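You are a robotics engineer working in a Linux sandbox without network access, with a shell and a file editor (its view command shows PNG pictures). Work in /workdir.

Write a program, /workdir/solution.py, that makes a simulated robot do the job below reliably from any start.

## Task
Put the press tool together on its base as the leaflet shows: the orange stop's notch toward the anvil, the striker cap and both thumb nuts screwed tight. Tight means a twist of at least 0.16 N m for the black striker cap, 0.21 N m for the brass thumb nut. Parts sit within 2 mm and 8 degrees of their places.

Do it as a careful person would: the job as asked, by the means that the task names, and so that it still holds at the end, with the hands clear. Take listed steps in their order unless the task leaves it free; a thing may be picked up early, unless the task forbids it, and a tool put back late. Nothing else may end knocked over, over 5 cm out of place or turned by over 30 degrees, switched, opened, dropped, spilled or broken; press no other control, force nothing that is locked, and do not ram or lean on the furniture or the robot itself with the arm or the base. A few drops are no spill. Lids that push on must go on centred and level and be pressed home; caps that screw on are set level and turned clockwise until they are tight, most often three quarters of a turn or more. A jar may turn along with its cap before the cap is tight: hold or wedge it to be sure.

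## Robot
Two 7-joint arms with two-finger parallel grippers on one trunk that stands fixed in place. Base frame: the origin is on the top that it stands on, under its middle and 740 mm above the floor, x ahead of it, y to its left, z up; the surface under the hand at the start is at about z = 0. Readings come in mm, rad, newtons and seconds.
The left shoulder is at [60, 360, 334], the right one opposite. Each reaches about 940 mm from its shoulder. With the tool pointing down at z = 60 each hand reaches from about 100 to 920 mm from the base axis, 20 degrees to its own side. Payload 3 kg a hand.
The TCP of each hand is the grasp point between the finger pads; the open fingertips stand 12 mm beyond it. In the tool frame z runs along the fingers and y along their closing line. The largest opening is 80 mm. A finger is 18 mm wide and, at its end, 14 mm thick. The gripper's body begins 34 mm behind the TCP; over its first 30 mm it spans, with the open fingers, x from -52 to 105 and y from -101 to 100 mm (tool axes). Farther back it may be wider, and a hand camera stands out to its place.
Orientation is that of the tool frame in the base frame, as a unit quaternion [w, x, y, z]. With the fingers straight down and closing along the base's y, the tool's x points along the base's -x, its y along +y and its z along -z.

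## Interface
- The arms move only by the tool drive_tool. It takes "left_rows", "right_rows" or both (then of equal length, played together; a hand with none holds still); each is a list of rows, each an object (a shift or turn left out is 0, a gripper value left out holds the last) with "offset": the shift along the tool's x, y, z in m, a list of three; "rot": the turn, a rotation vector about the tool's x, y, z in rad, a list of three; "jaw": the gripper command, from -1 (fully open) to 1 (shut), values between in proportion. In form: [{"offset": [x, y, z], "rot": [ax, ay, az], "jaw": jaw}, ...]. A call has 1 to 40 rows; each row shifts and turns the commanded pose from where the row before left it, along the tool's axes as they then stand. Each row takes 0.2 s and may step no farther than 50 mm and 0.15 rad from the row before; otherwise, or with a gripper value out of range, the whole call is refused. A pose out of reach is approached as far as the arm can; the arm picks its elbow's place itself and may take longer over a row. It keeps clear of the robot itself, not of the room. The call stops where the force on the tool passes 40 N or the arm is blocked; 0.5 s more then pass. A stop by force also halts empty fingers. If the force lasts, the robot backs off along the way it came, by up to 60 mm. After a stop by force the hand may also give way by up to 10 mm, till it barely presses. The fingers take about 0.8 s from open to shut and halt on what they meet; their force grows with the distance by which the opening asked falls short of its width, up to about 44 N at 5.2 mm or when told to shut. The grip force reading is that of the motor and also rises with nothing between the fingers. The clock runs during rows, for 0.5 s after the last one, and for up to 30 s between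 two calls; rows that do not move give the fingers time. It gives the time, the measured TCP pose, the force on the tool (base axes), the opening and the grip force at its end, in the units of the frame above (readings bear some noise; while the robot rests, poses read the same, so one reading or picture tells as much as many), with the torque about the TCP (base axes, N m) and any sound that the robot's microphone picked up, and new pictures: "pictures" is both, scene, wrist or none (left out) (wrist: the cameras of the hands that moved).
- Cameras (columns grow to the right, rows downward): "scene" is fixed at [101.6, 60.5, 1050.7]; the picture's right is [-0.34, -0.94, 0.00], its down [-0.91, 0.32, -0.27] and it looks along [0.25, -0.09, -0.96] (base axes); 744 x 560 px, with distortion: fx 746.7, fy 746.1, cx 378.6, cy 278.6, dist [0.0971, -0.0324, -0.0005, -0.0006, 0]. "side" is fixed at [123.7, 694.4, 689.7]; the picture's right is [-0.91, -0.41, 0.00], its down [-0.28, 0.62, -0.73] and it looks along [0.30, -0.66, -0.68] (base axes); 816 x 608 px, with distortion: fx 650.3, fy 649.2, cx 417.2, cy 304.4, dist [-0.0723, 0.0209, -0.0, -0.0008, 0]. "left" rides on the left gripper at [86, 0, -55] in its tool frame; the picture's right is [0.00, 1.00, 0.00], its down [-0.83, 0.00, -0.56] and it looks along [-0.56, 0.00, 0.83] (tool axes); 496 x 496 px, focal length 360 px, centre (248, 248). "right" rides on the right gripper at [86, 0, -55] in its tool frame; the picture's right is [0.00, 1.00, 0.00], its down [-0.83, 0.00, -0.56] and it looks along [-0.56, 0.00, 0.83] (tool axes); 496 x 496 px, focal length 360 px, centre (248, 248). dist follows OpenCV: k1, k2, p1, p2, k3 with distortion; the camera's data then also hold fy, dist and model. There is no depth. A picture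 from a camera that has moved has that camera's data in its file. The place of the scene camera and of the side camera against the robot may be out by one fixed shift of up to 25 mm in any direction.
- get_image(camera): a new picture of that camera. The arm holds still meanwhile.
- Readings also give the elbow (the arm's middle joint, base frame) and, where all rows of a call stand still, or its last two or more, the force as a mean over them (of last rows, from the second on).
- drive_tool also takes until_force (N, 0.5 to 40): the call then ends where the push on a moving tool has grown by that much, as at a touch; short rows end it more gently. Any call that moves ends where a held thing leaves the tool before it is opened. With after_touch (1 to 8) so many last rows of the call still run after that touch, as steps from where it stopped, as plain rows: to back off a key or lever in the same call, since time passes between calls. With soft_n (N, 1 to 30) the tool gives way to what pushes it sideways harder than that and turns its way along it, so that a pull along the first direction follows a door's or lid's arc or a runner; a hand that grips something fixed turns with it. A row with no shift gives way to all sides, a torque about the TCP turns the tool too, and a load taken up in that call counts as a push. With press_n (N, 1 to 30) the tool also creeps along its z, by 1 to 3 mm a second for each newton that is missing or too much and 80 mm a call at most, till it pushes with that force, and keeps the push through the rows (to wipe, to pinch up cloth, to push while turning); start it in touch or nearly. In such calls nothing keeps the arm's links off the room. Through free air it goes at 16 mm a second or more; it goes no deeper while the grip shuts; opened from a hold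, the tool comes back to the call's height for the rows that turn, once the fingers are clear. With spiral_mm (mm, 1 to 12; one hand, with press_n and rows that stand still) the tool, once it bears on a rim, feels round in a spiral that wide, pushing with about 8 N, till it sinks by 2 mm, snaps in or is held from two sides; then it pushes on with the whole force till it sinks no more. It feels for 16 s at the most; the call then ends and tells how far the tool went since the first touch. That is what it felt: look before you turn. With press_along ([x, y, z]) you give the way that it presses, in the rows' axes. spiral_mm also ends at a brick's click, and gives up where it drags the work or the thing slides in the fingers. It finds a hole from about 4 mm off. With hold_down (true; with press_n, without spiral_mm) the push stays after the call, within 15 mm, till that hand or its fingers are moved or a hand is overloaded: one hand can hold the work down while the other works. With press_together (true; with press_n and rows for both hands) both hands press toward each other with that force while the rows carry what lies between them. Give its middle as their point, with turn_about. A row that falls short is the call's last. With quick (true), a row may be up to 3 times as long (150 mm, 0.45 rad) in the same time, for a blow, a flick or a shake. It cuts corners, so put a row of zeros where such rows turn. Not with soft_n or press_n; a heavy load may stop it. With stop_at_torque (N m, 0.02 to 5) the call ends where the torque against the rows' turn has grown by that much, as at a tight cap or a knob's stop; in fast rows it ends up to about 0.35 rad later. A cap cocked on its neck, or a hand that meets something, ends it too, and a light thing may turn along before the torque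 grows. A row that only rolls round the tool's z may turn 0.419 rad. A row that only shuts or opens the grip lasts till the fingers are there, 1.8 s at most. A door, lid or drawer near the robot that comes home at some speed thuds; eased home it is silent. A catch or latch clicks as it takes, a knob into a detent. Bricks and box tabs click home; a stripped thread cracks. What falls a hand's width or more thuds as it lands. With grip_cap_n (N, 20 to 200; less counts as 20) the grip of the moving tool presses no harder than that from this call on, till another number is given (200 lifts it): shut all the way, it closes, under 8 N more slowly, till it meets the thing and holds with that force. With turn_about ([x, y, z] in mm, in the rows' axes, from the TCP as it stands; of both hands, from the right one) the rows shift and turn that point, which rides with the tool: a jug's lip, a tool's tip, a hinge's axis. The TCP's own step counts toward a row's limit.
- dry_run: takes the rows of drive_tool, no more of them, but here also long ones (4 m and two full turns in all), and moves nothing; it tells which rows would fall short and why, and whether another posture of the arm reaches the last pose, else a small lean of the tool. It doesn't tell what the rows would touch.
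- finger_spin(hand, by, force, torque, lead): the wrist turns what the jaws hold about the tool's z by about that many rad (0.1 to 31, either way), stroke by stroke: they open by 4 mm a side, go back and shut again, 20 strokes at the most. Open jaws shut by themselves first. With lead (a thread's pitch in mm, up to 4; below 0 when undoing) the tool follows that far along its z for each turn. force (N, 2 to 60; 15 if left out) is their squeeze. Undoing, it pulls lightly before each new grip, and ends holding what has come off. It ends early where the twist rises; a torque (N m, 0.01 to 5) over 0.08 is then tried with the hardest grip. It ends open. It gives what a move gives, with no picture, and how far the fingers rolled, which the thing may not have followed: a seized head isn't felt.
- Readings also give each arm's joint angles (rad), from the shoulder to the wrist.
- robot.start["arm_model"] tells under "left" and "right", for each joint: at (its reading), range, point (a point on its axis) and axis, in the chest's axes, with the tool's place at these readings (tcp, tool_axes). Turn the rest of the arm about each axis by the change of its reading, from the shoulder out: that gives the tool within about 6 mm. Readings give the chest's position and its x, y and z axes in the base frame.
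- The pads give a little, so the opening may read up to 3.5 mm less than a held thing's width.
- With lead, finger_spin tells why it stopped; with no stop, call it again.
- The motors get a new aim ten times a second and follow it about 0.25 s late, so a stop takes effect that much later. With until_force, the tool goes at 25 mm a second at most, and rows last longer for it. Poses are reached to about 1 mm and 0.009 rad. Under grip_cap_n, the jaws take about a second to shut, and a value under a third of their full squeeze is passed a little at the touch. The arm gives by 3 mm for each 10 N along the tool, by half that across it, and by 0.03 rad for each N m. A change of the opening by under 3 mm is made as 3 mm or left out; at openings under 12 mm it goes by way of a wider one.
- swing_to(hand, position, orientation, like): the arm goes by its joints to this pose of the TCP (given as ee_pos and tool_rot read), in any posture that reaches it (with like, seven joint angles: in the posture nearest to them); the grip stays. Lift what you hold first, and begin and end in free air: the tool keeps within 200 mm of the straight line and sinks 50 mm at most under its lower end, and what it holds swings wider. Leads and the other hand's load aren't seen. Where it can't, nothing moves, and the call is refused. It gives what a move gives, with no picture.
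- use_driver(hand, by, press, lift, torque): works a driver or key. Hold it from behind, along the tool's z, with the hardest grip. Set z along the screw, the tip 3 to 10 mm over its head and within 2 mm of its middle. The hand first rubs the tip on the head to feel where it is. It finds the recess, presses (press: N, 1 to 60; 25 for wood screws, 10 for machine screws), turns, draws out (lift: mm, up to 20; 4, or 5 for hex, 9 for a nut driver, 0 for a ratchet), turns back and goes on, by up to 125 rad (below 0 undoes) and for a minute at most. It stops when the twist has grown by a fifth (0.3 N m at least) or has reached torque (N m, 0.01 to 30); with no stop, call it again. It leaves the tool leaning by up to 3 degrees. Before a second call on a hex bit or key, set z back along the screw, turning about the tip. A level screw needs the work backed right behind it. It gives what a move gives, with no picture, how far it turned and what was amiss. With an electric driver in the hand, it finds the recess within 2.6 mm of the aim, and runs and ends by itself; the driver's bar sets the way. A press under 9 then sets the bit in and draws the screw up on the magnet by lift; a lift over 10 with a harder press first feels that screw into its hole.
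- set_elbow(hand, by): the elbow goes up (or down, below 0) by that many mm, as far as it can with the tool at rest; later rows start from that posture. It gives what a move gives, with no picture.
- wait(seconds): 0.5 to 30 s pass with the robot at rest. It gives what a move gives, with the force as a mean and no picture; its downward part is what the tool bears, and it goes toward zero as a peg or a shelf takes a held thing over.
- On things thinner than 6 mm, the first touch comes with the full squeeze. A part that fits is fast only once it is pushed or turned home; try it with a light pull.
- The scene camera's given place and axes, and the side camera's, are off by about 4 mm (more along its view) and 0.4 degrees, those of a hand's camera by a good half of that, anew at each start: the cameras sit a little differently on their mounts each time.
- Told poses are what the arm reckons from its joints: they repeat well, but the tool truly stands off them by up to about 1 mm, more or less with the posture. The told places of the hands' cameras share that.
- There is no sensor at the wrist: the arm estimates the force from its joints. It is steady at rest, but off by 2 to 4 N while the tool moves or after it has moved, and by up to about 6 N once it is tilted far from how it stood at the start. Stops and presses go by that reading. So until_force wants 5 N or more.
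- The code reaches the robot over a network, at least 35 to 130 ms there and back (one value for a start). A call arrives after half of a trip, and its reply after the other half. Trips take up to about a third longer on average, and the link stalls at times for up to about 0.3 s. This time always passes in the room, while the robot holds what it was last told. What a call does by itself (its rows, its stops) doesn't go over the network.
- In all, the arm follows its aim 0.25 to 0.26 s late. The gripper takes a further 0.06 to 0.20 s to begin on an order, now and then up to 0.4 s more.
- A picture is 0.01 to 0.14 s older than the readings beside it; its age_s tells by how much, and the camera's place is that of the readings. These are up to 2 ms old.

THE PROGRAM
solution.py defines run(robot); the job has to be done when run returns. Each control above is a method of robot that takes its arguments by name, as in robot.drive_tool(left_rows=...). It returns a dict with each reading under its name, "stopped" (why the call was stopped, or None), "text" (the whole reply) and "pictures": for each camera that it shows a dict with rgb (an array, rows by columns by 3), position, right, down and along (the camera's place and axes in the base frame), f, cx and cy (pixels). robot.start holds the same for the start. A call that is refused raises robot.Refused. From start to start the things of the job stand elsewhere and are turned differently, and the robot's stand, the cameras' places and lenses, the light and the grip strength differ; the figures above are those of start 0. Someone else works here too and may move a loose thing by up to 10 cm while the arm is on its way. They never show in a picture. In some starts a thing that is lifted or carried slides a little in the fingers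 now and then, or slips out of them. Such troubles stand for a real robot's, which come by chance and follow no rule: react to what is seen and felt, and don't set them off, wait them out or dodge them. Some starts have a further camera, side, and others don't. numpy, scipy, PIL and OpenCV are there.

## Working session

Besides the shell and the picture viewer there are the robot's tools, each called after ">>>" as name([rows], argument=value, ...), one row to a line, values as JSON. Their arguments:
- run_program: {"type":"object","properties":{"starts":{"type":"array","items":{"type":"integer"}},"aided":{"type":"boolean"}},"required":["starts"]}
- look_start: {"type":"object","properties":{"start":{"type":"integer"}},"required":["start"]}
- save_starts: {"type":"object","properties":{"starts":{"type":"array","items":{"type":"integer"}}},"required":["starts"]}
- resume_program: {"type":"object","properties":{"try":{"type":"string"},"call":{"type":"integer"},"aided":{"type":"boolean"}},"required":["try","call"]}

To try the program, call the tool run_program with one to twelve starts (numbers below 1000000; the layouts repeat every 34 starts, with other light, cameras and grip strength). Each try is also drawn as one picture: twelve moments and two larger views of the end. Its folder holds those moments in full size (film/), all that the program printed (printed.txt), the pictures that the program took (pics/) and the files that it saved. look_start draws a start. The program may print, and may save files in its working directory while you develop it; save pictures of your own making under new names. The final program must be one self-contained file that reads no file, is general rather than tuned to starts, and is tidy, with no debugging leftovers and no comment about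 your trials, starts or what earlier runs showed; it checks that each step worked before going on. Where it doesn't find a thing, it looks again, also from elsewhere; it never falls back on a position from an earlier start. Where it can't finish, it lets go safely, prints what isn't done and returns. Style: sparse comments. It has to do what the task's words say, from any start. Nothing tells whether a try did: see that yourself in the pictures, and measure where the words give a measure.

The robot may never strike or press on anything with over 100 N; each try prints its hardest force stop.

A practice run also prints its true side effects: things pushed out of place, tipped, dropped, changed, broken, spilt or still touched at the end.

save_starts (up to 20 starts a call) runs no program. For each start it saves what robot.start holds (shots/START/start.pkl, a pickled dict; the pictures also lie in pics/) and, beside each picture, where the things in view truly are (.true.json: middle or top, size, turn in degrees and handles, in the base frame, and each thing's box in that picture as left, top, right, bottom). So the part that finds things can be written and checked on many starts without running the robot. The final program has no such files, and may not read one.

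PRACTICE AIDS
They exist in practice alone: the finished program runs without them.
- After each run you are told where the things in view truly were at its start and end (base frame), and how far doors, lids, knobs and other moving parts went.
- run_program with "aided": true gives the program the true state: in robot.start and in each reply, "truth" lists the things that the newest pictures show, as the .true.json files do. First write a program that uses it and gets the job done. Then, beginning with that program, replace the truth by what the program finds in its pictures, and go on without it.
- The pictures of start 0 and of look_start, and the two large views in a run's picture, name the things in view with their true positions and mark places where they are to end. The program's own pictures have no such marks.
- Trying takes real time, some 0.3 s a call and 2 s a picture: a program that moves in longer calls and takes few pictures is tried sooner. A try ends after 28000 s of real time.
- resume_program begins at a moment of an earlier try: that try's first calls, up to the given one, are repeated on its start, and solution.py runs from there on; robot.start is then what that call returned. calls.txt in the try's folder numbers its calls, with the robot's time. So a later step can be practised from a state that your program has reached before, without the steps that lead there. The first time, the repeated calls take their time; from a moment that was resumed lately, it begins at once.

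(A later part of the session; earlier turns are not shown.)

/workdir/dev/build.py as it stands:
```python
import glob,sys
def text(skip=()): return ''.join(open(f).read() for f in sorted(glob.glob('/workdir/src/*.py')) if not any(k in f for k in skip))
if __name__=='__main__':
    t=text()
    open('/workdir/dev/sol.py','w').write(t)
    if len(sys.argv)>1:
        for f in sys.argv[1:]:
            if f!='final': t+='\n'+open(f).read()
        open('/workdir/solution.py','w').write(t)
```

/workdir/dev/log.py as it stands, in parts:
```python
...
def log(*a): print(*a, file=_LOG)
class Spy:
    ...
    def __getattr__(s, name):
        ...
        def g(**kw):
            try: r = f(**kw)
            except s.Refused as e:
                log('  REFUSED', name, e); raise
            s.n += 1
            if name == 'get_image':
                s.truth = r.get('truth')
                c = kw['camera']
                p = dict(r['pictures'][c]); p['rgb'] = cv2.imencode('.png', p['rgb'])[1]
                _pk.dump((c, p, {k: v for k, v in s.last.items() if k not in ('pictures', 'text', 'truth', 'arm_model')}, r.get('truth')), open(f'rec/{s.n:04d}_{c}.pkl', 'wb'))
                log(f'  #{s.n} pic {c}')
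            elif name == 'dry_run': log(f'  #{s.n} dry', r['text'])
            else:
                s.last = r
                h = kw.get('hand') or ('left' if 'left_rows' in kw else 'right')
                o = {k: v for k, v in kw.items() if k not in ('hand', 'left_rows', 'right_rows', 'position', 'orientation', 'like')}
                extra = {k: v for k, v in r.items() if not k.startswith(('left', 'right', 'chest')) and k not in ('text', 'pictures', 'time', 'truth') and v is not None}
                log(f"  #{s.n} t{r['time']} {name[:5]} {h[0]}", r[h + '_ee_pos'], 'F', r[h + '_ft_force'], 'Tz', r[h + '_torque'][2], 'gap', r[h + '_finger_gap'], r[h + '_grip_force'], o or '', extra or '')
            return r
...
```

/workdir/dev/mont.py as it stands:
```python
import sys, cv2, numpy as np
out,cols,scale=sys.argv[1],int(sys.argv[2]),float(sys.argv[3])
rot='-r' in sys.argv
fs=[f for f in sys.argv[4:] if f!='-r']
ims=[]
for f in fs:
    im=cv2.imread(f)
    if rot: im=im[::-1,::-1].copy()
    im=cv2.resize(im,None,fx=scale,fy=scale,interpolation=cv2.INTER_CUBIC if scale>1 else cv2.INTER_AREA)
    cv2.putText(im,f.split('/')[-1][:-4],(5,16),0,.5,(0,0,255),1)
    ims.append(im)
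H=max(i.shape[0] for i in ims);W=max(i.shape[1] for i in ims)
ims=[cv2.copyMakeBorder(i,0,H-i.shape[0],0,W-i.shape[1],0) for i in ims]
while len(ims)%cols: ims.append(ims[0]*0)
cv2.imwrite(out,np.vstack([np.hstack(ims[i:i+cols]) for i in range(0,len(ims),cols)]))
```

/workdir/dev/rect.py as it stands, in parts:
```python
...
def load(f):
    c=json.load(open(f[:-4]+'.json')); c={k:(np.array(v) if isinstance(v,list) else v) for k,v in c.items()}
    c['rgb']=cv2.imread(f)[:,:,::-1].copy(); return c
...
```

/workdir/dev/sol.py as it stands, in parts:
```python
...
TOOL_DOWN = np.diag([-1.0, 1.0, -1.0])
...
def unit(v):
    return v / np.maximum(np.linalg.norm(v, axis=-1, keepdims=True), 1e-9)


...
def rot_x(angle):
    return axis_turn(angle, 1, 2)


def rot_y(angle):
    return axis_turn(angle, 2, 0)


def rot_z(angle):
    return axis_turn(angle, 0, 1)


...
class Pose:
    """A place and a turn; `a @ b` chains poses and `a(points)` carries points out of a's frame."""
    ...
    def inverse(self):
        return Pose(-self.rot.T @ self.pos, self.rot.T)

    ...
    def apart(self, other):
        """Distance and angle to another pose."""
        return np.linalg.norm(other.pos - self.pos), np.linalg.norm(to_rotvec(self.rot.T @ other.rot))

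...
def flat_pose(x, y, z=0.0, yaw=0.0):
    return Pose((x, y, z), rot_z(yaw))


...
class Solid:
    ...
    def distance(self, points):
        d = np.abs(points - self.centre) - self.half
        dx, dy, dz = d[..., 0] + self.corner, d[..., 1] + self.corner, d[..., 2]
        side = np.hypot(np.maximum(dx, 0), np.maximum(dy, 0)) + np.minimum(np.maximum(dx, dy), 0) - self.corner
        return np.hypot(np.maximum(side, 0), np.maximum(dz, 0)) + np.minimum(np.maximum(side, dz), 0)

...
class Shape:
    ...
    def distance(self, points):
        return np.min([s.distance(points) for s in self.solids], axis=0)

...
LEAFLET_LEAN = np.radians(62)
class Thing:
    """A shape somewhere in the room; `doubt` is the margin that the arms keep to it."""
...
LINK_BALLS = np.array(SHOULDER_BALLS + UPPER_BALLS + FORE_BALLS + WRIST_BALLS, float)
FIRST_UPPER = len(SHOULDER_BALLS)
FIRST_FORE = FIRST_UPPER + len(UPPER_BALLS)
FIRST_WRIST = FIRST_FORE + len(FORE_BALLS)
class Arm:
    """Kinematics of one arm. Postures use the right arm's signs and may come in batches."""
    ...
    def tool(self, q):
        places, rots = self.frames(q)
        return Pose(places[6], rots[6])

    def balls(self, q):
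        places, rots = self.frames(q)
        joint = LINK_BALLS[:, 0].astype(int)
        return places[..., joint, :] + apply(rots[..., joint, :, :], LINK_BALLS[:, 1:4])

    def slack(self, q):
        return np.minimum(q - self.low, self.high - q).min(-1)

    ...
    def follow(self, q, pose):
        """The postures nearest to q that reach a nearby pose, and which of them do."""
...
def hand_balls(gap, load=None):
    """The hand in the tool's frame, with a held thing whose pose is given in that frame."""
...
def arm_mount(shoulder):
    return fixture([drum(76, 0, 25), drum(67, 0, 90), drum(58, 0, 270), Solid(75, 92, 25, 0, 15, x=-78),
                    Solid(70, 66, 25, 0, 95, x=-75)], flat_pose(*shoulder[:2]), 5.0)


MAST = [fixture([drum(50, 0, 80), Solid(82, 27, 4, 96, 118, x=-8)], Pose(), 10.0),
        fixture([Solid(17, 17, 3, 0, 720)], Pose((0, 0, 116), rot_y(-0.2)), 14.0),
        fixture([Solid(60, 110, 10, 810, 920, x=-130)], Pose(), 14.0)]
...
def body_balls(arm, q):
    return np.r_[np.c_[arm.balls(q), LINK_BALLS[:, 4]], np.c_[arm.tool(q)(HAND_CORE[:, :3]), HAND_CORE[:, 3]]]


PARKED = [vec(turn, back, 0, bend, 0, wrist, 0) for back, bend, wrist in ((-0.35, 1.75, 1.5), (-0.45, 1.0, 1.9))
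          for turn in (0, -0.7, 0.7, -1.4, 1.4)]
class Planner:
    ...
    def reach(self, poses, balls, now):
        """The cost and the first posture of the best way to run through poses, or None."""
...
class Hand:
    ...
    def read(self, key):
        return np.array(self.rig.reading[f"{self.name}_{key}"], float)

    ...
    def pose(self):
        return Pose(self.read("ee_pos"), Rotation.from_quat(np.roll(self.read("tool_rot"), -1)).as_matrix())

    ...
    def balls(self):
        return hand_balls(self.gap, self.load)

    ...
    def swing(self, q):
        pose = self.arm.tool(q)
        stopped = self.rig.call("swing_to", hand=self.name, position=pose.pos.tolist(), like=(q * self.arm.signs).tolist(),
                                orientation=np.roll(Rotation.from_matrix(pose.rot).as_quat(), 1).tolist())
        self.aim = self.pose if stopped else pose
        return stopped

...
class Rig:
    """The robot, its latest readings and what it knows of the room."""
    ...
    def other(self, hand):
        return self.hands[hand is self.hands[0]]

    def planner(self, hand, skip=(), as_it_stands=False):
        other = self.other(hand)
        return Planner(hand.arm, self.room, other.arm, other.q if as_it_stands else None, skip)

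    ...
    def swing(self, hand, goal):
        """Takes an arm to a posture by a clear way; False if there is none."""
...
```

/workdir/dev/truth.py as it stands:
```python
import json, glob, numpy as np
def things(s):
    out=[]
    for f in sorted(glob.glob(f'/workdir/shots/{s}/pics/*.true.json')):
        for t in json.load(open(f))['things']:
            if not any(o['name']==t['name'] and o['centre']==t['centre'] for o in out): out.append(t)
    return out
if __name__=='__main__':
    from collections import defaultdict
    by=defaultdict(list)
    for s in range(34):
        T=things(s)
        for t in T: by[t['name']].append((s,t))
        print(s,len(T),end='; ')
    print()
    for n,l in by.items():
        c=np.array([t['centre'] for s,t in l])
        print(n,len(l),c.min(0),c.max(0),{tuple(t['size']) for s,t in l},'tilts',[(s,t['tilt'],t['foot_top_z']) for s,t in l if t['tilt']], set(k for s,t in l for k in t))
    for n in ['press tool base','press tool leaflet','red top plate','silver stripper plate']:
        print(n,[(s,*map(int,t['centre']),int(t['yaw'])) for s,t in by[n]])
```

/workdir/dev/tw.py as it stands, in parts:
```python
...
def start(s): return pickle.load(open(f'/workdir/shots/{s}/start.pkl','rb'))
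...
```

```bash
cd /workdir; python3 - <<'E'
s=open('dev/log.py').read()
a=s.index("                extra = {k"); b=s.index("                log(f\"  #{s.n} t{r")
s=s[:a]+"                extra = (r['stopped'] or '').split('): ')[-1][:70]\n                o = {k: (round(v, 2) if isinstance(v, float) else v) for k, v in o.items() if k != 'press_along'}\n"+s[b:]
s=s.replace("log('  REFUSED', name, e); raise","log('  REFUSED', name, e, np.array(kw.get('position', 0)), np.array(kw.get('like', 0)), s.last['left_joint angles'], s.last['right_joint angles']); raise")
open('dev/log.py','w').write(s)
E
cut -c1-130 runs/007_start4/log.txt | sed -n '3,34p'; tail -n 14 runs/007_start0/log.txt | cut -c1-130;  tail -n 12 runs/007_start4/log.txt | cut -c1-130; grep -n "it sank" runs/007_start0/log.txt | cut -c1-900; ls runs/007_start4/pics | head -20
```

```text
== anvil left cost 0.0 0.5 2.6 slide 0.0 time 2.0
  #1 t4.3 drive l [552.4, 92.5, 269.1] F [0.2, 0.3, -0.2] Tz -0.01 gap 52.0 0.0 {'grip_cap_n': 200} 
  #2 t6.7 swing r [528.5, -360.4, 625.4] F [0.4, -1.6, -0.2] Tz -0.1 gap 80.0 0.1  
  #3 t9.2 swing l [234.9, -267.7, 331.0] F [-1.0, 0.9, -0.5] Tz 0.09 gap 52.0 0.0  
  #4 t10.5 swing l [328.5, -137.6, 81.0] F [-2.1, 0.5, 0.9] Tz 0.04 gap 52.0 0.0  
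swing miss (np.float64(0.8124038404635988), np.float64(0.006279661495508397)) [ 0.04  0.   -0.04  0.01  0.03 -0.01 -0.01]
  #5 pic left
moved [ 38. -26.   0.]
fit [ 0.27 -0.43  0.  ] 0.042738217872159714 94
  #6 t12.1 drive l [366.9, -164.5, 47.1] F [0.6, -0.3, -0.2] Tz 0.15 gap 52.0 0.1  
  #7 t13.8 drive l [369.1, -166.4, 32.3] F [-2.3, 2.3, 0.5] Tz 0.02 gap 52.0 0.1 {'until_force': 12} {'stopped': "stopped in row 1
  #8 t14.8 drive l [367.2, -164.2, 21.8] F [0.3, 0.7, -0.1] Tz 0.08 gap 52.0 0.0  
  #9 pic left
  #10 t16.2 drive l [367.2, -164.3, 22.2] F [0.0, 1.3, 0.2] Tz 0.07 gap 29.0 43.2 {'grip_cap_n': 200} 
held [ 0.27 -0.36 22.2 ]
  #11 t17.4 drive l [367.2, -163.8, 81.8] F [-1.2, -0.2, -3.7] Tz -0.02 gap 29.0 42.9  
  #12 pic left
  #13 t19.8 swing l [445.3, -33.3, 188.5] F [-0.1, -0.7, -0.9] Tz 0.0 gap 29.0 42.8  
  #14 t21.3 swing l [264.9, 12.1, 111.7] F [-0.6, 0.2, -1.1] Tz 0.02 gap 29.0 43.4  
  #15 t22.5 swing l [264.4, 12.2, 59.5] F [-1.3, 0.5, 0.7] Tz 0.03 gap 29.0 42.7  
  #16 pic left
base fit [264.77  12.13   0.  ] -90.10116021880539 0.34589352511264393 223 truth [265.  12.   0.] -90.0
  #17 t23.8 drive l [265.0, 11.6, 46.3] F [0.4, -0.6, -0.2] Tz 0.09 gap 29.0 42.9  
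  #18 t24.6 drive l [264.8, 12.8, 46.1] F [-0.6, -0.1, -1.0] Tz 0.09 gap 29.0 42.7  
  #19 t25.4 drive l [264.8, 12.7, 46.1] F [-0.3, -0.2, -0.9] Tz 0.09 gap 29.0 43.0  
  #20 t26.1 drive l [264.8, 11.6, 46.5] F [-0.3, 1.0, -2.3] Tz 0.05 gap 29.0 43.0  
  #21 t26.9 drive l [264.8, 11.7, 46.4] F [-0.4, 0.8, -2.1] Tz 0.06 gap 29.0 42.8  
  #22 pic left
  #23 t28.1 drive l [264.6, 12.0, 44.8] F [0.1, 1.2, 0.2] Tz 0.11 gap 29.0 42.7 {'until_force': 10} {'stopped': "stopped in row 1 
foot at [264.58  11.96  22.6 ] stopped in row 1 (left hand): the force on the tool changed by as much as was asked; the commanded 
  #24 t30.5 drive l [263.8, 12.8, 36.5] F [-0.2, 0.6, -1.2] Tz -0.01 gap 29.0 43.0 {'press_n': 12, 'spiral_mm': 3, 'press_along': 
time: 30.5
foot at [443.35  47.4   99.4 ] stopped in row 2 (left hand): the force on the tool changed by as much as was asked; the commanded 
  #141 pic left
  #142 t157.5 drive l [442.7, 46.1, 125.1] F [0.2, -1.9, 0.4] Tz 0.07 gap 33.6 0.1 {'grip_cap_n': 200} 
  #143 t158.4 drive l [442.6, 46.6, 165.7] F [0.1, -1.0, -0.1] Tz -0.02 gap 33.6 0.0  
  #144 pic left
PLACED collar [59.53 -1.33 24.  ]
== stripper right cost 0.1 1.3 1.1 slide 0.0 time 0.8
  #145 t160.5 drive r [528.4, -360.4, 625.7] F [-0.1, 0.6, -0.8] Tz 0.08 gap 58.3 0.0 {'grip_cap_n': 200} 
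  #146 t162.7 swing l [528.5, 359.5, 626.1] F [-0.7, -1.0, 0.1] Tz 0.02 gap 33.6 0.0  
  #147 t165.0 swing r [416.8, 146.9, 242.0] F [1.4, -0.1, -0.2] Tz 0.01 gap 58.3 0.1  
  REFUSED swing_to it found no way there; nothing moved
  REFUSED swing_to it found no way there; nothing moved
  REFUSED swing_to it found no way there; nothing moved
  REFUSED swing_to it found no way there; nothing moved
  #142 t168.7 drive l [265.0, -48.4, 92.4] F [-1.8, -1.0, -0.7] Tz -0.01 gap 34.2 0.0 {'grip_cap_n': 200} {'stops so far': '1, the
  #143 t170.0 drive l [264.7, -47.9, 166.4] F [0.4, -0.5, -0.9] Tz -0.04 gap 34.2 0.1  {'stops so far': '1, the hardest at 40 N'}
  #144 pic left
PLACED collar [60.  0. 24.]
== stripper right cost 0.1 0.7 1.1 slide 0.0 time 0.8
  #145 t172.1 drive r [528.5, -359.6, 625.7] F [-0.2, -0.1, 1.3] Tz -0.1 gap 58.2 0.1 {'grip_cap_n': 200} {'stops so far': '1, the
  #146 t174.8 swing l [528.6, 360.4, 625.7] F [0.4, -0.1, -1.3] Tz -0.06 gap 34.2 0.1  {'stops so far': '1, the hardest at 40 N'}
  #147 t177.9 swing r [418.7, 164.4, 247.4] F [0.4, -2.6, 0.6] Tz -0.09 gap 58.2 0.0  {'stops so far': '1, the hardest at 40 N'}
  REFUSED swing_to it found no way there; nothing moved
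  REFUSED swing_to it found no way there; nothing moved
  REFUSED swing_to it found no way there; nothing moved
  REFUSED swing_to it found no way there; nothing moved
91:  #66 t75.7 drive l [403.0, 77.5, 44.6] F [0.1, -1.5, 1.6] Tz -0.05 gap 6.7 43.6 {'press_n': 12, 'spiral_mm': 3, 'press_along': [-0.002819086615936437, -0.00022392744750700765, 0.9999960012955805]} {'stopped': 'stopped in row 3 (left hand): it sank and bears again, or is held from two sides; the commanded pose is now the measured one', 'the left tool went since the first touch': [-0.8, -0.5, -8.5], 'stopped in row 3 (left hand)': 'it sank and bears again, or is held from two sides; the commanded pose is now the measured one'}
000_left.json
000_left.png
000_right.json
000_right.png
000_scene.json
000_scene.png
000_side.json
000_side.png
006_left.json
006_left.png
011_left.json
011_left.png
015_left.json
015_left.png
020_left.json
020_left.png
026_left.json
026_left.png
030_left.json
030_left.png
```

```bash
cd /workdir; ls runs/007_start4 runs/007_start4/pics | grep png | tr '\n' ' '; p=runs/007_start4/pics; python3 dev/mont.py view/a.png 3 1 $p/006_left.png $p/011_left.png $p/015_left.png $p/020_left.png $p/026_left.png $p/030_left.png; sed -n 1,14p runs/007_start4/calls.txt | cut -c1-150
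```

```text
film.png 000_left.png 000_right.png 000_scene.png 000_side.png 006_left.png 011_left.png 015_left.png 020_left.png 026_left.png 030_left.png 033_left.png 039_left.png 043_left.png 047_left.png 050_left.png 057_left.png 059_left.png 063_left.png 068_left.png 072_left.png 075_left.png 079_left.png 086_left.png 089_left.png 093_left.png 098_left.png 101_left.png 105_left.png 109_left.png 112_left.png 114_left.png 118_left.png 123_right.png 126_right.png 130_right.png 133_right.png 139_right.png 141_right.png 144_right.png 150_left.png 154_left.png 157_left.png 162_left.png 164_left.png 166_left.png 169_left.png 1 4.3 s drive_tool
2 6.7 s swing_to
3 9.2 s swing_to
4 10.5 s swing_to
5 10.6 s get_image
6 12.1 s drive_tool
7 13.8 s drive_tool
8 14.8 s drive_tool
9 14.9 s get_image
10 16.2 s drive_tool
11 17.4 s drive_tool
12 17.4 s get_image
13 19.8 s swing_to
14 21.3 s swing_to
```

View /workdir/view/a.png

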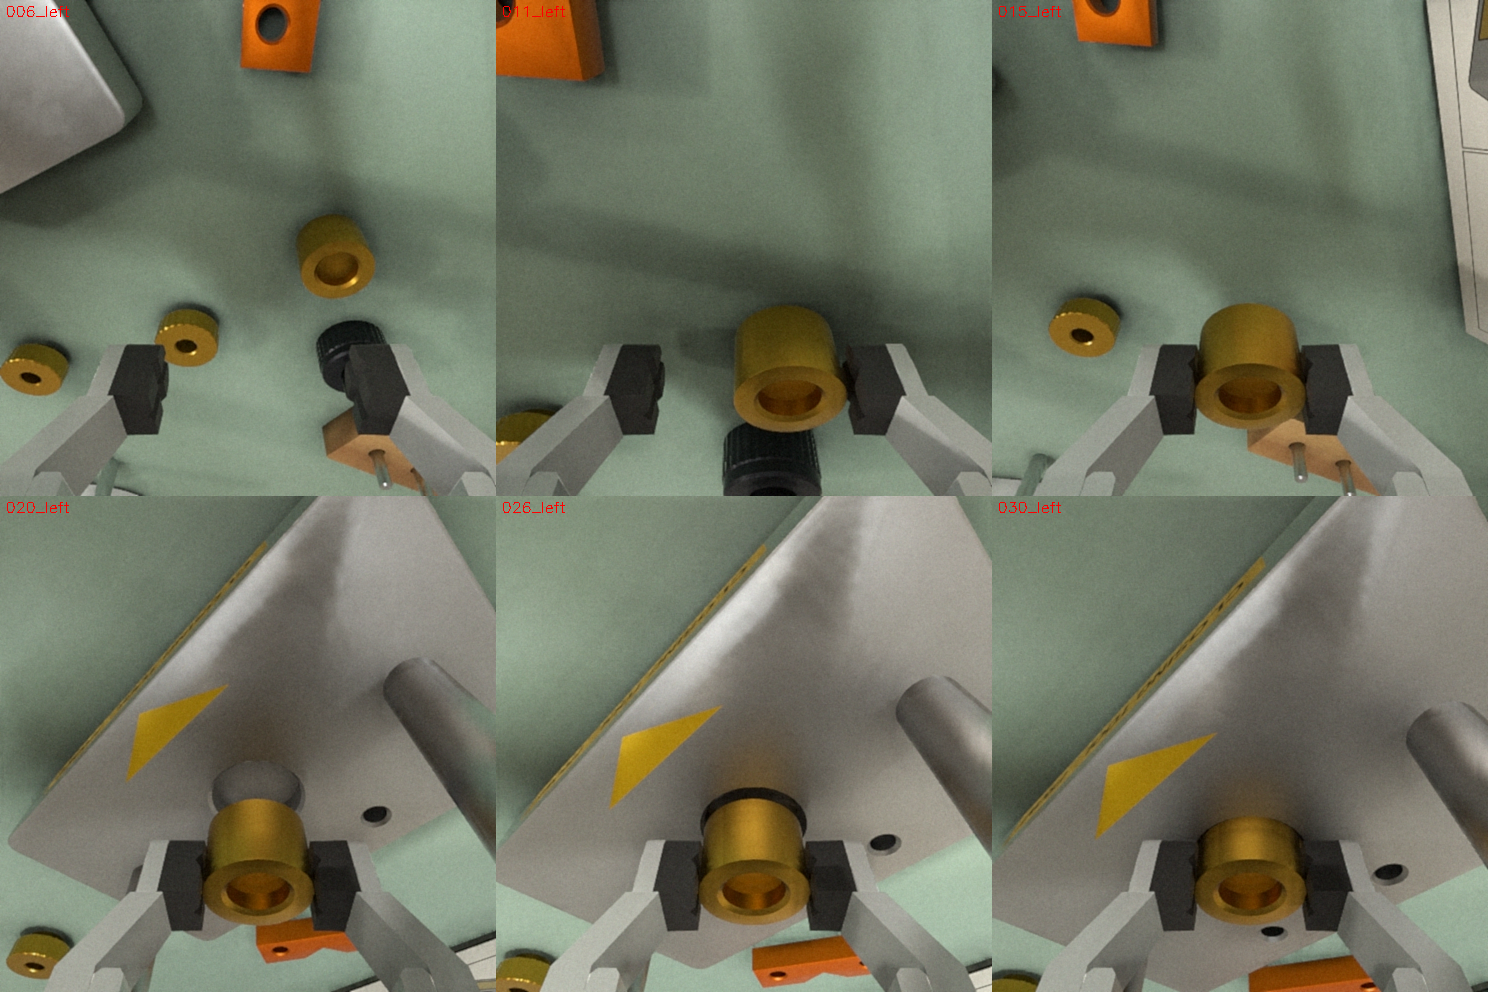

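```bash
cd /workdir; p=runs/007_start4/pics; python3 dev/mont.py view/a.png 3 1 $p/033_left.png $p/050_left.png $p/063_left.png $p/101_left.png $p/105_left.png $p/109_left.png $p/118_left.png $p/133_right.png $p/144_right.png
```

```text
(no output)
```

View /workdir/view/a.png

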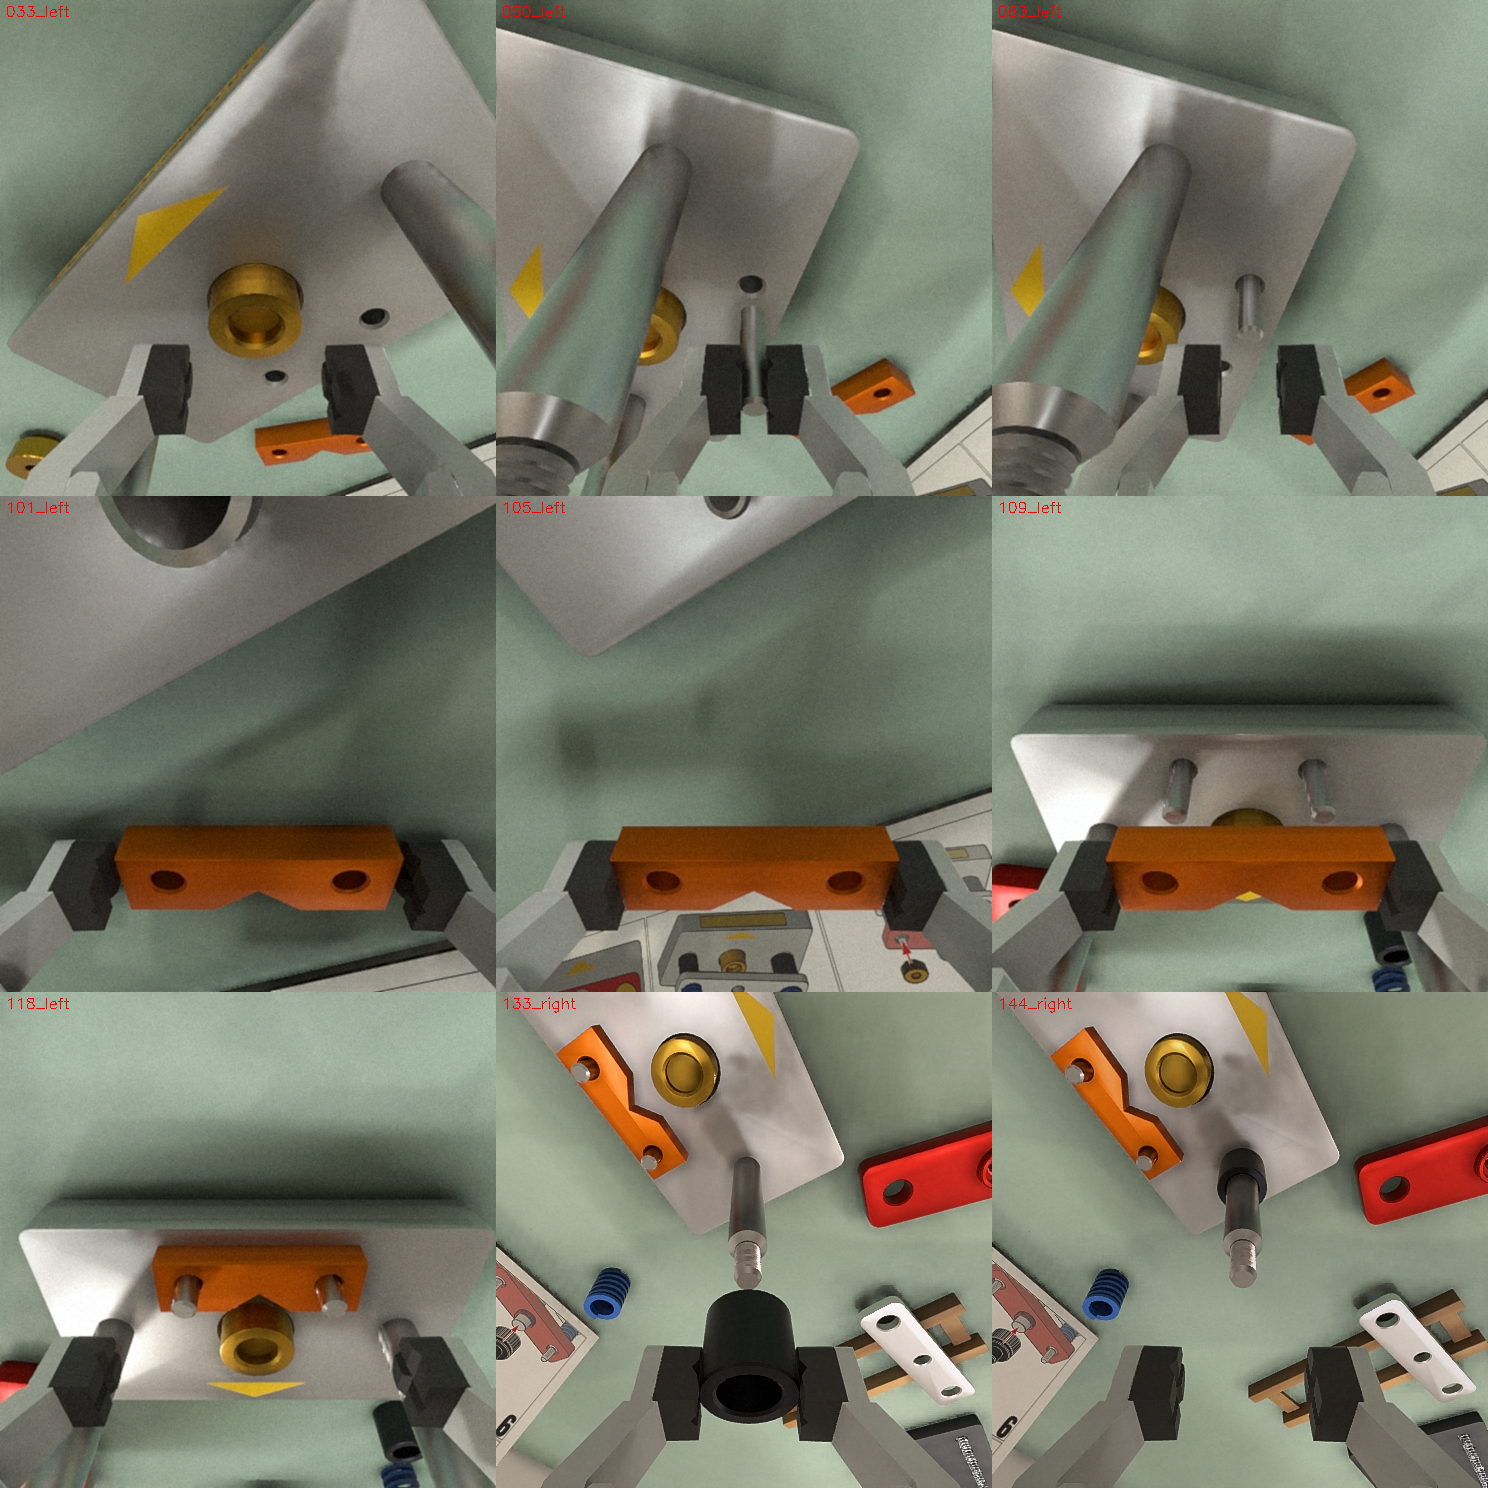

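```bash
cd /workdir; cat > dev/exp2.py <<'E'


def run(robot):
    robot = Spy(robot)
    rig = Rig(robot)
    rig.room.right_wall = -1030
    rig.room.things = [Thing('leaflet', flat_pose(610, -380, 0, -np.pi / 2) @ Pose((0, -96.5, 0), rot_x(LEAFLET_LEAN)), 40)]
    L, R = rig.hands
    out = []
    rng = np.random.default_rng(1)
    rig.swing(L, PARKED[0]); rig.swing(R, PARKED[0])
    for hand, s in ((R, 1), (L, -1)):
        for k in range(14):
            pos = [(400, 150 * s, 200), (300, 0, 200), (380, -330 * s, 220), (300, -130 * s, 200)][k % 4]
            P = Pose(pos, rot_z(rng.uniform(-np.pi, np.pi)) @ TOOL_DOWN @ rot_y(rng.choice([0, 0, .4])))
            f = rig.planner(hand, as_it_stands=True).reach([P], hand.balls(), hand.q)
            if not f or not rig.swing(hand, f[1]): log('skip'); continue
            for j in range(7):
                goal = [(120, 330 * s, 60), (100, 220 * s, 60), (20, 0, 60), (60, 100 * s, 40), (60, -100 * s, 40), (100, -350 * s, 60), (150, -250 * s, 40)][j] + rng.normal(0, 20, 3) * (1, 1, .3)
                G = Pose(goal, hand.aim.rot)
                rows = hand.rows(hand.aim, [G], hand.aim.apart(G)[0] / 39.5)
                r = robot._r.dry_run(**{hand.name + '_rows': rows})
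                out.append((hand.name, hand.q, rig.other(hand).q, hand.aim.pos, hand.aim.rot, goal, r['text']))
        rig.swing(hand, PARKED[0])
    _pk.dump(out, open('dry.pkl', 'wb'))
E
python3 dev/build.py dev/log.py dev/exp2.py
```

```text
(no output)
```

>>> run_program(starts=[2], aided=true)

```text
start 2: the program ran to its end; ended at 110 s after 228 calls; force stops 0; side effects: none; picture: runs/008_start2/film.png
truly, at the start (base frame, mm): press tool base middle [352.0, -446.0, 61.0], turned -84.0 degrees; brass anvil middle [383.0, -632.0, 11.0], turned -88.0 degrees; steel dowel middle [335.0, -699.0, 23.0], turned -115.0 degrees; steel dowel middle [319.0, -736.0, 23.0], turned -115.0 degrees; orange back stop middle [461.0, -294.0, 6.0], turned 58.0 degrees; black stop collar middle [210.0, -375.0, 13.0], turned -154.0 degrees; blue die spring middle [134.0, -632.0, 16.0], turned -75.0 degrees; black stop collar middle [469.0, -589.0, 13.0], turned 97.0 degrees; blue die spring middle [465.0, -402.0, 16.0], turned -81.0 degrees; silver stripper plate middle [237.0, -140.0, 18.0], turned -88.0 degrees; red top plate middle [410.0, -269.0, 18.0], turned 174.0 degrees; steel punch middle [105.0, -743.0, 34.0], turned 52.0 degrees; black striker cap middle [486.0, -724.0, 16.0], turned -35.0 degrees; brass thumb nut middle [133.0, -456.0, 8.0], turned -130.0 degrees; brass thumb nut middle [220.0, -446.0, 8.0], turned -27.0 degrees; yellow flat plunger middle [368.0, 37.0, 21.0], turned -90.0 degrees
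truly, at the end (base frame, mm): press tool base middle [352.0, -446.0, 61.0], turned -84.0 degrees; brass anvil middle [383.0, -632.0, 11.0], turned -88.0 degrees; steel dowel middle [335.0, -699.0, 23.0], turned -115.0 degrees; steel dowel middle [319.0, -736.0, 23.0], turned -115.0 degrees; orange back stop middle [461.0, -294.0, 6.0], turned 58.0 degrees; black stop collar middle [210.0, -375.0, 13.0], turned -154.0 degrees; blue die spring middle [134.0, -632.0, 16.0], turned -75.0 degrees; black stop collar middle [469.0, -589.0, 13.0], turned 97.0 degrees; blue die spring middle [465.0, -402.0, 16.0], turned -81.0 degrees; silver stripper plate middle [237.0, -140.0, 18.0], turned -88.0 degrees; red top plate middle [410.0, -269.0, 18.0], turned 174.0 degrees; steel punch middle [105.0, -743.0, 34.0], turned 52.0 degrees; black striker cap middle [486.0, -724.0, 16.0], turned -35.0 degrees; brass thumb nut middle [133.0, -456.0, 8.0], turned -130.0 degrees; brass thumb nut middle [220.0, -446.0, 8.0], turned -27.0 degrees
```

```bash
cd /workdir; grep -c swing runs/008_start2/log.txt; grep "REFUSED\|skip" runs/008_start2/log.txt | cut -c1-250; python3 - <<'E'
import pickle,re,collections
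D=pickle.load(open('runs/008_start2/dry.pkl','rb'))
print(len(D))
c=collections.Counter(re.sub(r'-?\d+(\.\d+)?','N',d[-1]) for d in D)
for k,v in c.most_common(8): print(v,k[:500])
print(D[0][-1])
E
```

```text
32
196
19 every row is in reach
6 left hand would fall short: row N, N, N, N, N, N, N (row N: the arm would meet the robot's body; short by N mm and N rad; no clear posture reaches the last pose from here)
5 left hand would fall short: row N, N, N, N, N (row N: the arm would meet the robot's body; short by N mm and N rad; no clear posture reaches the last pose from here)
4 right hand would fall short: row N, N, N, N, N, N, N, N (row N: the arm would meet the robot's body; short by N mm and N rad; no clear posture reaches the last pose from here)
4 right hand would fall short: row N, N, N, N, N, N, N, N, N, N, N (row N: the arm would meet the robot's body; short by N mm and N rad; no clear posture reaches the last pose from here)
4 left hand would fall short: row N, N, N, N, N, N, N, N, N (row N: the arm would meet the robot's body; short by N mm and N rad; no clear posture reaches the last pose from here)
4 left hand would fall short: row N (row N: the arm would meet the robot's body; short by N mm and N rad; no clear posture reaches the last pose from here; it does with the tool turned by [N, N, N] rad about the base axes)
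4 left hand would fall short: row N, N, N, N (row N: the arm would meet the robot's body; short by N mm and N rad; no clear posture reaches the last pose from here; it does with the tool turned by [N, N, N] rad about the base axes)
right hand would fall short: row 33, 34, 35, 36, 37, 38, 39, 40 (row 33: the arm would meet the robot's body; short by 7.0 mm and 0.0 rad; no clear posture reaches the last pose from here)
```

```bash
cd /workdir; cat > /tmp/d.py <<'E'
import sys; sys.path.insert(0,'dev')
from tw import *
import re
D=pickle.load(open('runs/008_start2/dry.pkl','rb'))
S=start(2); A={h:Arm(S['arm_model'][h],S['chest position']) for h in('left','right')}
res=[]
for h,q,oq,pos,rot,goal,text in D:
    a=A[h]; o=A['left' if h=='right' else 'right']
    m=re.search(r'\(row (\d+): ([^;]*); short by ([\d.]+)',text)
    row=int(m[1]) if m else 40; why=m[2] if m else 'ok'; short=float(m[3]) if m else 0
    q=q[None]; d=unit(goal-pos)
    for i in range(1,row+1):
        q,g=a.follow(q,Pose(pos+(goal-pos)*i/40-(short*d if i==row else 0),rot))
    q=q[0]; T=a.tool(q); hb=hand_balls(80); hp=np.c_[T(hb[:,:3]),hb[:,3]]
    lb=np.c_[a.balls(q),LINK_BALLS[:,4]]
    ob=body_balls(o,oq)
    def bb(x,y): 
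        d=np.linalg.norm(x[:,None,:3]-y[:,:3],axis=-1)-x[:,3:]-y[:,3]; return d.min(),np.unravel_index(d.argmin(),d.shape)
    def tt(x,t):
        d=np.array([s.distance(t.pose.inverse()(x[:,:3]))-x[:,3] for s in t.shape.solids]); return d.min(),np.unravel_index(d.argmin(),d.shape)[::-1]
    G={'h-oarm':bb(hp,ob),'l-oarm':bb(lb,ob),'h-omount':tt(hp,arm_mount(o.shoulder)),'l-omount':tt(lb,arm_mount(o.shoulder)),'h-mount':tt(hp,arm_mount(a.shoulder)),'l-mount':tt(lb[FIRST_FORE:],arm_mount(a.shoulder)),
       'h-mast0':tt(hp,MAST[0]),'h-mast1':tt(hp,MAST[1]),'l-mast1':tt(lb,MAST[1]),'l-mast0':tt(lb,MAST[0]),'l-own':bb(lb[FIRST_WRIST:],lb[:FIRST_UPPER+3]),'h-own':bb(hp,lb[:FIRST_UPPER+3])}
    k=sorted(G,key=lambda k:G[k][0])
    res.append((why[:30],k[0],G[k[0]][0],f"{h[0]} {T.pos.round()} {k[0]} {G[k[0]][0]:.0f} {tuple(map(int,G[k[0]][1]))}  {k[1]} {G[k[1]][0]:.0f} {tuple(map(int,G[k[1]][1]))} slack {a.slack(q):.2f}"))
import itertools
for key,g in itertools.groupby(sorted(res),key=lambda r:r[:2]):
    g=list(g); print(key,[int(r[2]) for r in g])
    if 'meet' in key[0]:
        for r in g[-2:]: print('    ',r[3])
E
python3 /tmp/d.py
```

```text
('joint 1, 2 at its end (1 is at', 'h-mast1') [2]
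('joint 2, 4 at its end (1 is at', 'h-mount') [41, 42]
('joint 2, 4 at its end (1 is at', 'l-own') [-4, 36, 57, 58, 59, 63, 63, 74, 77]
('joint 4 at its end (1 is at th', 'l-mount') [39, 47, 55]
('joint 4 at its end (1 is at th', 'l-own') [-21, -17, -5, 9, 20, 25, 27, 30, 30, 32, 38, 38, 57, 59, 62, 62, 62, 63, 64, 64, 64, 65, 66, 88]
('ok', 'h-mast0') [-22, -22, -13, -13, -9, -6, -4, 0, 0, 4, 6, 7, 13, 17, 17, 29]
('ok', 'h-mast1') [-4]
('ok', 'l-mast1') [0]
('ok', 'l-oarm') [7]
('the arm would meet the other a', 'h-oarm') [38]
     r [237. 251. 123.] h-oarm 38 (230, 4)  h-omount 46 (8, 2) slack 0.70
('the arm would meet the other a', 'l-mast1') [-63, 8]
     r [115. 189.  71.] l-mast1 -63 (16, 0)  l-oarm 10 (24, 0) slack 0.58
     r [208. 157. 130.] l-mast1 8 (14, 0)  h-oarm 75 (466, 4) slack 0.01
('the arm would meet the other a', 'l-oarm') [-19, -19, 6, 8, 8, 9, 9, 10, 10, 11, 12, 13, 14, 14, 15, 15, 15, 15, 16, 17, 19]
     r [136. 146.  95.] l-oarm 17 (24, 0)  h-mast0 30 (221, 1) slack 0.78
     l [ 198. -127.  129.] l-oarm 19 (24, 3)  l-mast1 65 (20, 0) slack 0.81
("the arm would meet the robot's", 'h-mast0') [-18, -17, -17, -17, -16, -16, -15, -15, -15, -15, -14, -14, -13, -12, -12, -12, -12, -12, -11, -11, -10, -10, -10, -10, -8, -7, 0, 10, 13, 24, 28, 72, 72]
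     r [ 215. -128.   87.] h-mast0 72 (9, 1)  l-mount 85 (8, 2) slack -0.05
     r [ 207. -122.  118.] h-mast0 72 (9, 1)  l-own 84 (0, 0) slack -0.06
("the arm would meet the robot's", 'h-mast1') [-15, -12, -10, -8, 0]
     l [82. -4. 87.] h-mast1 -8 (238, 0)  h-mast0 -5 (111, 1) slack 0.40
     l [70.  1. 98.] h-mast1 -0 (446, 0)  h-mast0 6 (702, 1) slack 0.18
("the arm would meet the robot's", 'h-mount') [37, 42, 43, 44]
     l [227. 291. 111.] h-mount 44 (527, 2)  h-own 56 (525, 4) slack -0.11
     r [ 244. -349.  148.] h-mount 44 (502, 2)  h-own 54 (470, 4) slack -0.08
("the arm would meet the robot's", 'h-oarm') [21, 26, 28, 30, 32, 36]
     r [166. 183.  98.] h-oarm 32 (234, 4)  l-oarm 39 (24, 0) slack 0.78
     r [164. 182.  91.] h-oarm 36 (330, 4)  l-oarm 43 (24, 0) slack 0.85
("the arm would meet the robot's", 'h-omount') [29, 34, 36, 36, 39, 40, 42, 42, 42, 43, 44]
     l [ 169. -186.  103.] h-omount 44 (8, 2)  l-oarm 46 (24, 3) slack 0.84
     l [ 127. -176.   94.] h-omount 45 (9, 2)  h-mast0 77 (229, 1) slack 0.72
("the arm would meet the robot's", 'l-mast1') [-42, -38, -37, -28, -24, -22, -21, -18, -14, -13, -12, -12, -10, -9, -8, -7, 20, 45]
     l [ 103. -161.   93.] l-mast1 21 (20, 0)  l-oarm 30 (24, 3) slack 0.72
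     l [154.  48. 110.] l-mast1 46 (20, 0)  h-mast0 51 (41, 1) slack 0.09
("the arm would meet the robot's", 'l-mount') [10]
     r [ 192. -201.   38.] l-mount 11 (8, 2)  l-own 13 (1, 4) slack -0.20
("the arm would meet the robot's", 'l-oarm') [0, 4, 21, 26, 27, 29, 30, 32, 33, 38, 38]
     l [ 170. -199.  109.] l-oarm 38 (24, 3)  h-omount 40 (0, 2) slack 0.89
     l [ 129. -167.   74.] l-oarm 38 (20, 3)  h-omount 43 (7, 1) slack 0.91
("the arm would meet the robot's", 'l-own') [30, 34, 34, 35, 37, 37, 38, 40, 41, 47, 64, 65, 65, 66, 66, 68, 73, 75, 76, 84, 84, 85, 85, 85, 88]
     r [ 238. -117.  155.] l-own 86 (2, 2)  l-mount 111 (8, 2) slack -0.04
     r [ 228. -121.  152.] l-own 88 (2, 1)  l-mount 113 (8, 2) slack -0.03
```

```bash
cd /workdir; cat >> /tmp/d.py <<'E'
print('-----')
for r in sorted(res):
    sl=float(r[3].split()[-1])
    if sl>0.0 and r[0]!='ok' and (r[1] in('l-own','h-own','h-mount','l-mount') or (r[1] in('h-mast0','h-mast1','l-mast1') and r[2]>-3)): print(r[0][-12:],r[3])
E
python3 /tmp/d.py | sed -n '/-----/,$p'
```

```text
-----
end (1 is at r [113.  31.  73.] h-mast1 2 (527, 0)  h-mast0 4 (527, 1) slack 0.33
 the other a r [208. 157. 130.] l-mast1 8 (14, 0)  h-oarm 75 (466, 4) slack 0.01
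 the robot's r [144.  -7. 118.] h-mast0 11 (713, 1)  h-mast1 31 (9, 0) slack 0.08
 the robot's r [162.  54. 108.] h-mast0 24 (1, 1)  l-mast1 31 (15, 0) slack 0.05
 the robot's l [159.  54.  98.] h-mast0 29 (495, 1)  h-mast1 41 (527, 0) slack 0.08
 the robot's l [70.  1. 98.] h-mast1 -0 (446, 0)  h-mast0 6 (702, 1) slack 0.18
 the robot's l [ 103. -161.   93.] l-mast1 21 (20, 0)  l-oarm 30 (24, 3) slack 0.72
 the robot's l [154.  48. 110.] l-mast1 46 (20, 0)  h-mast0 51 (41, 1) slack 0.09
```

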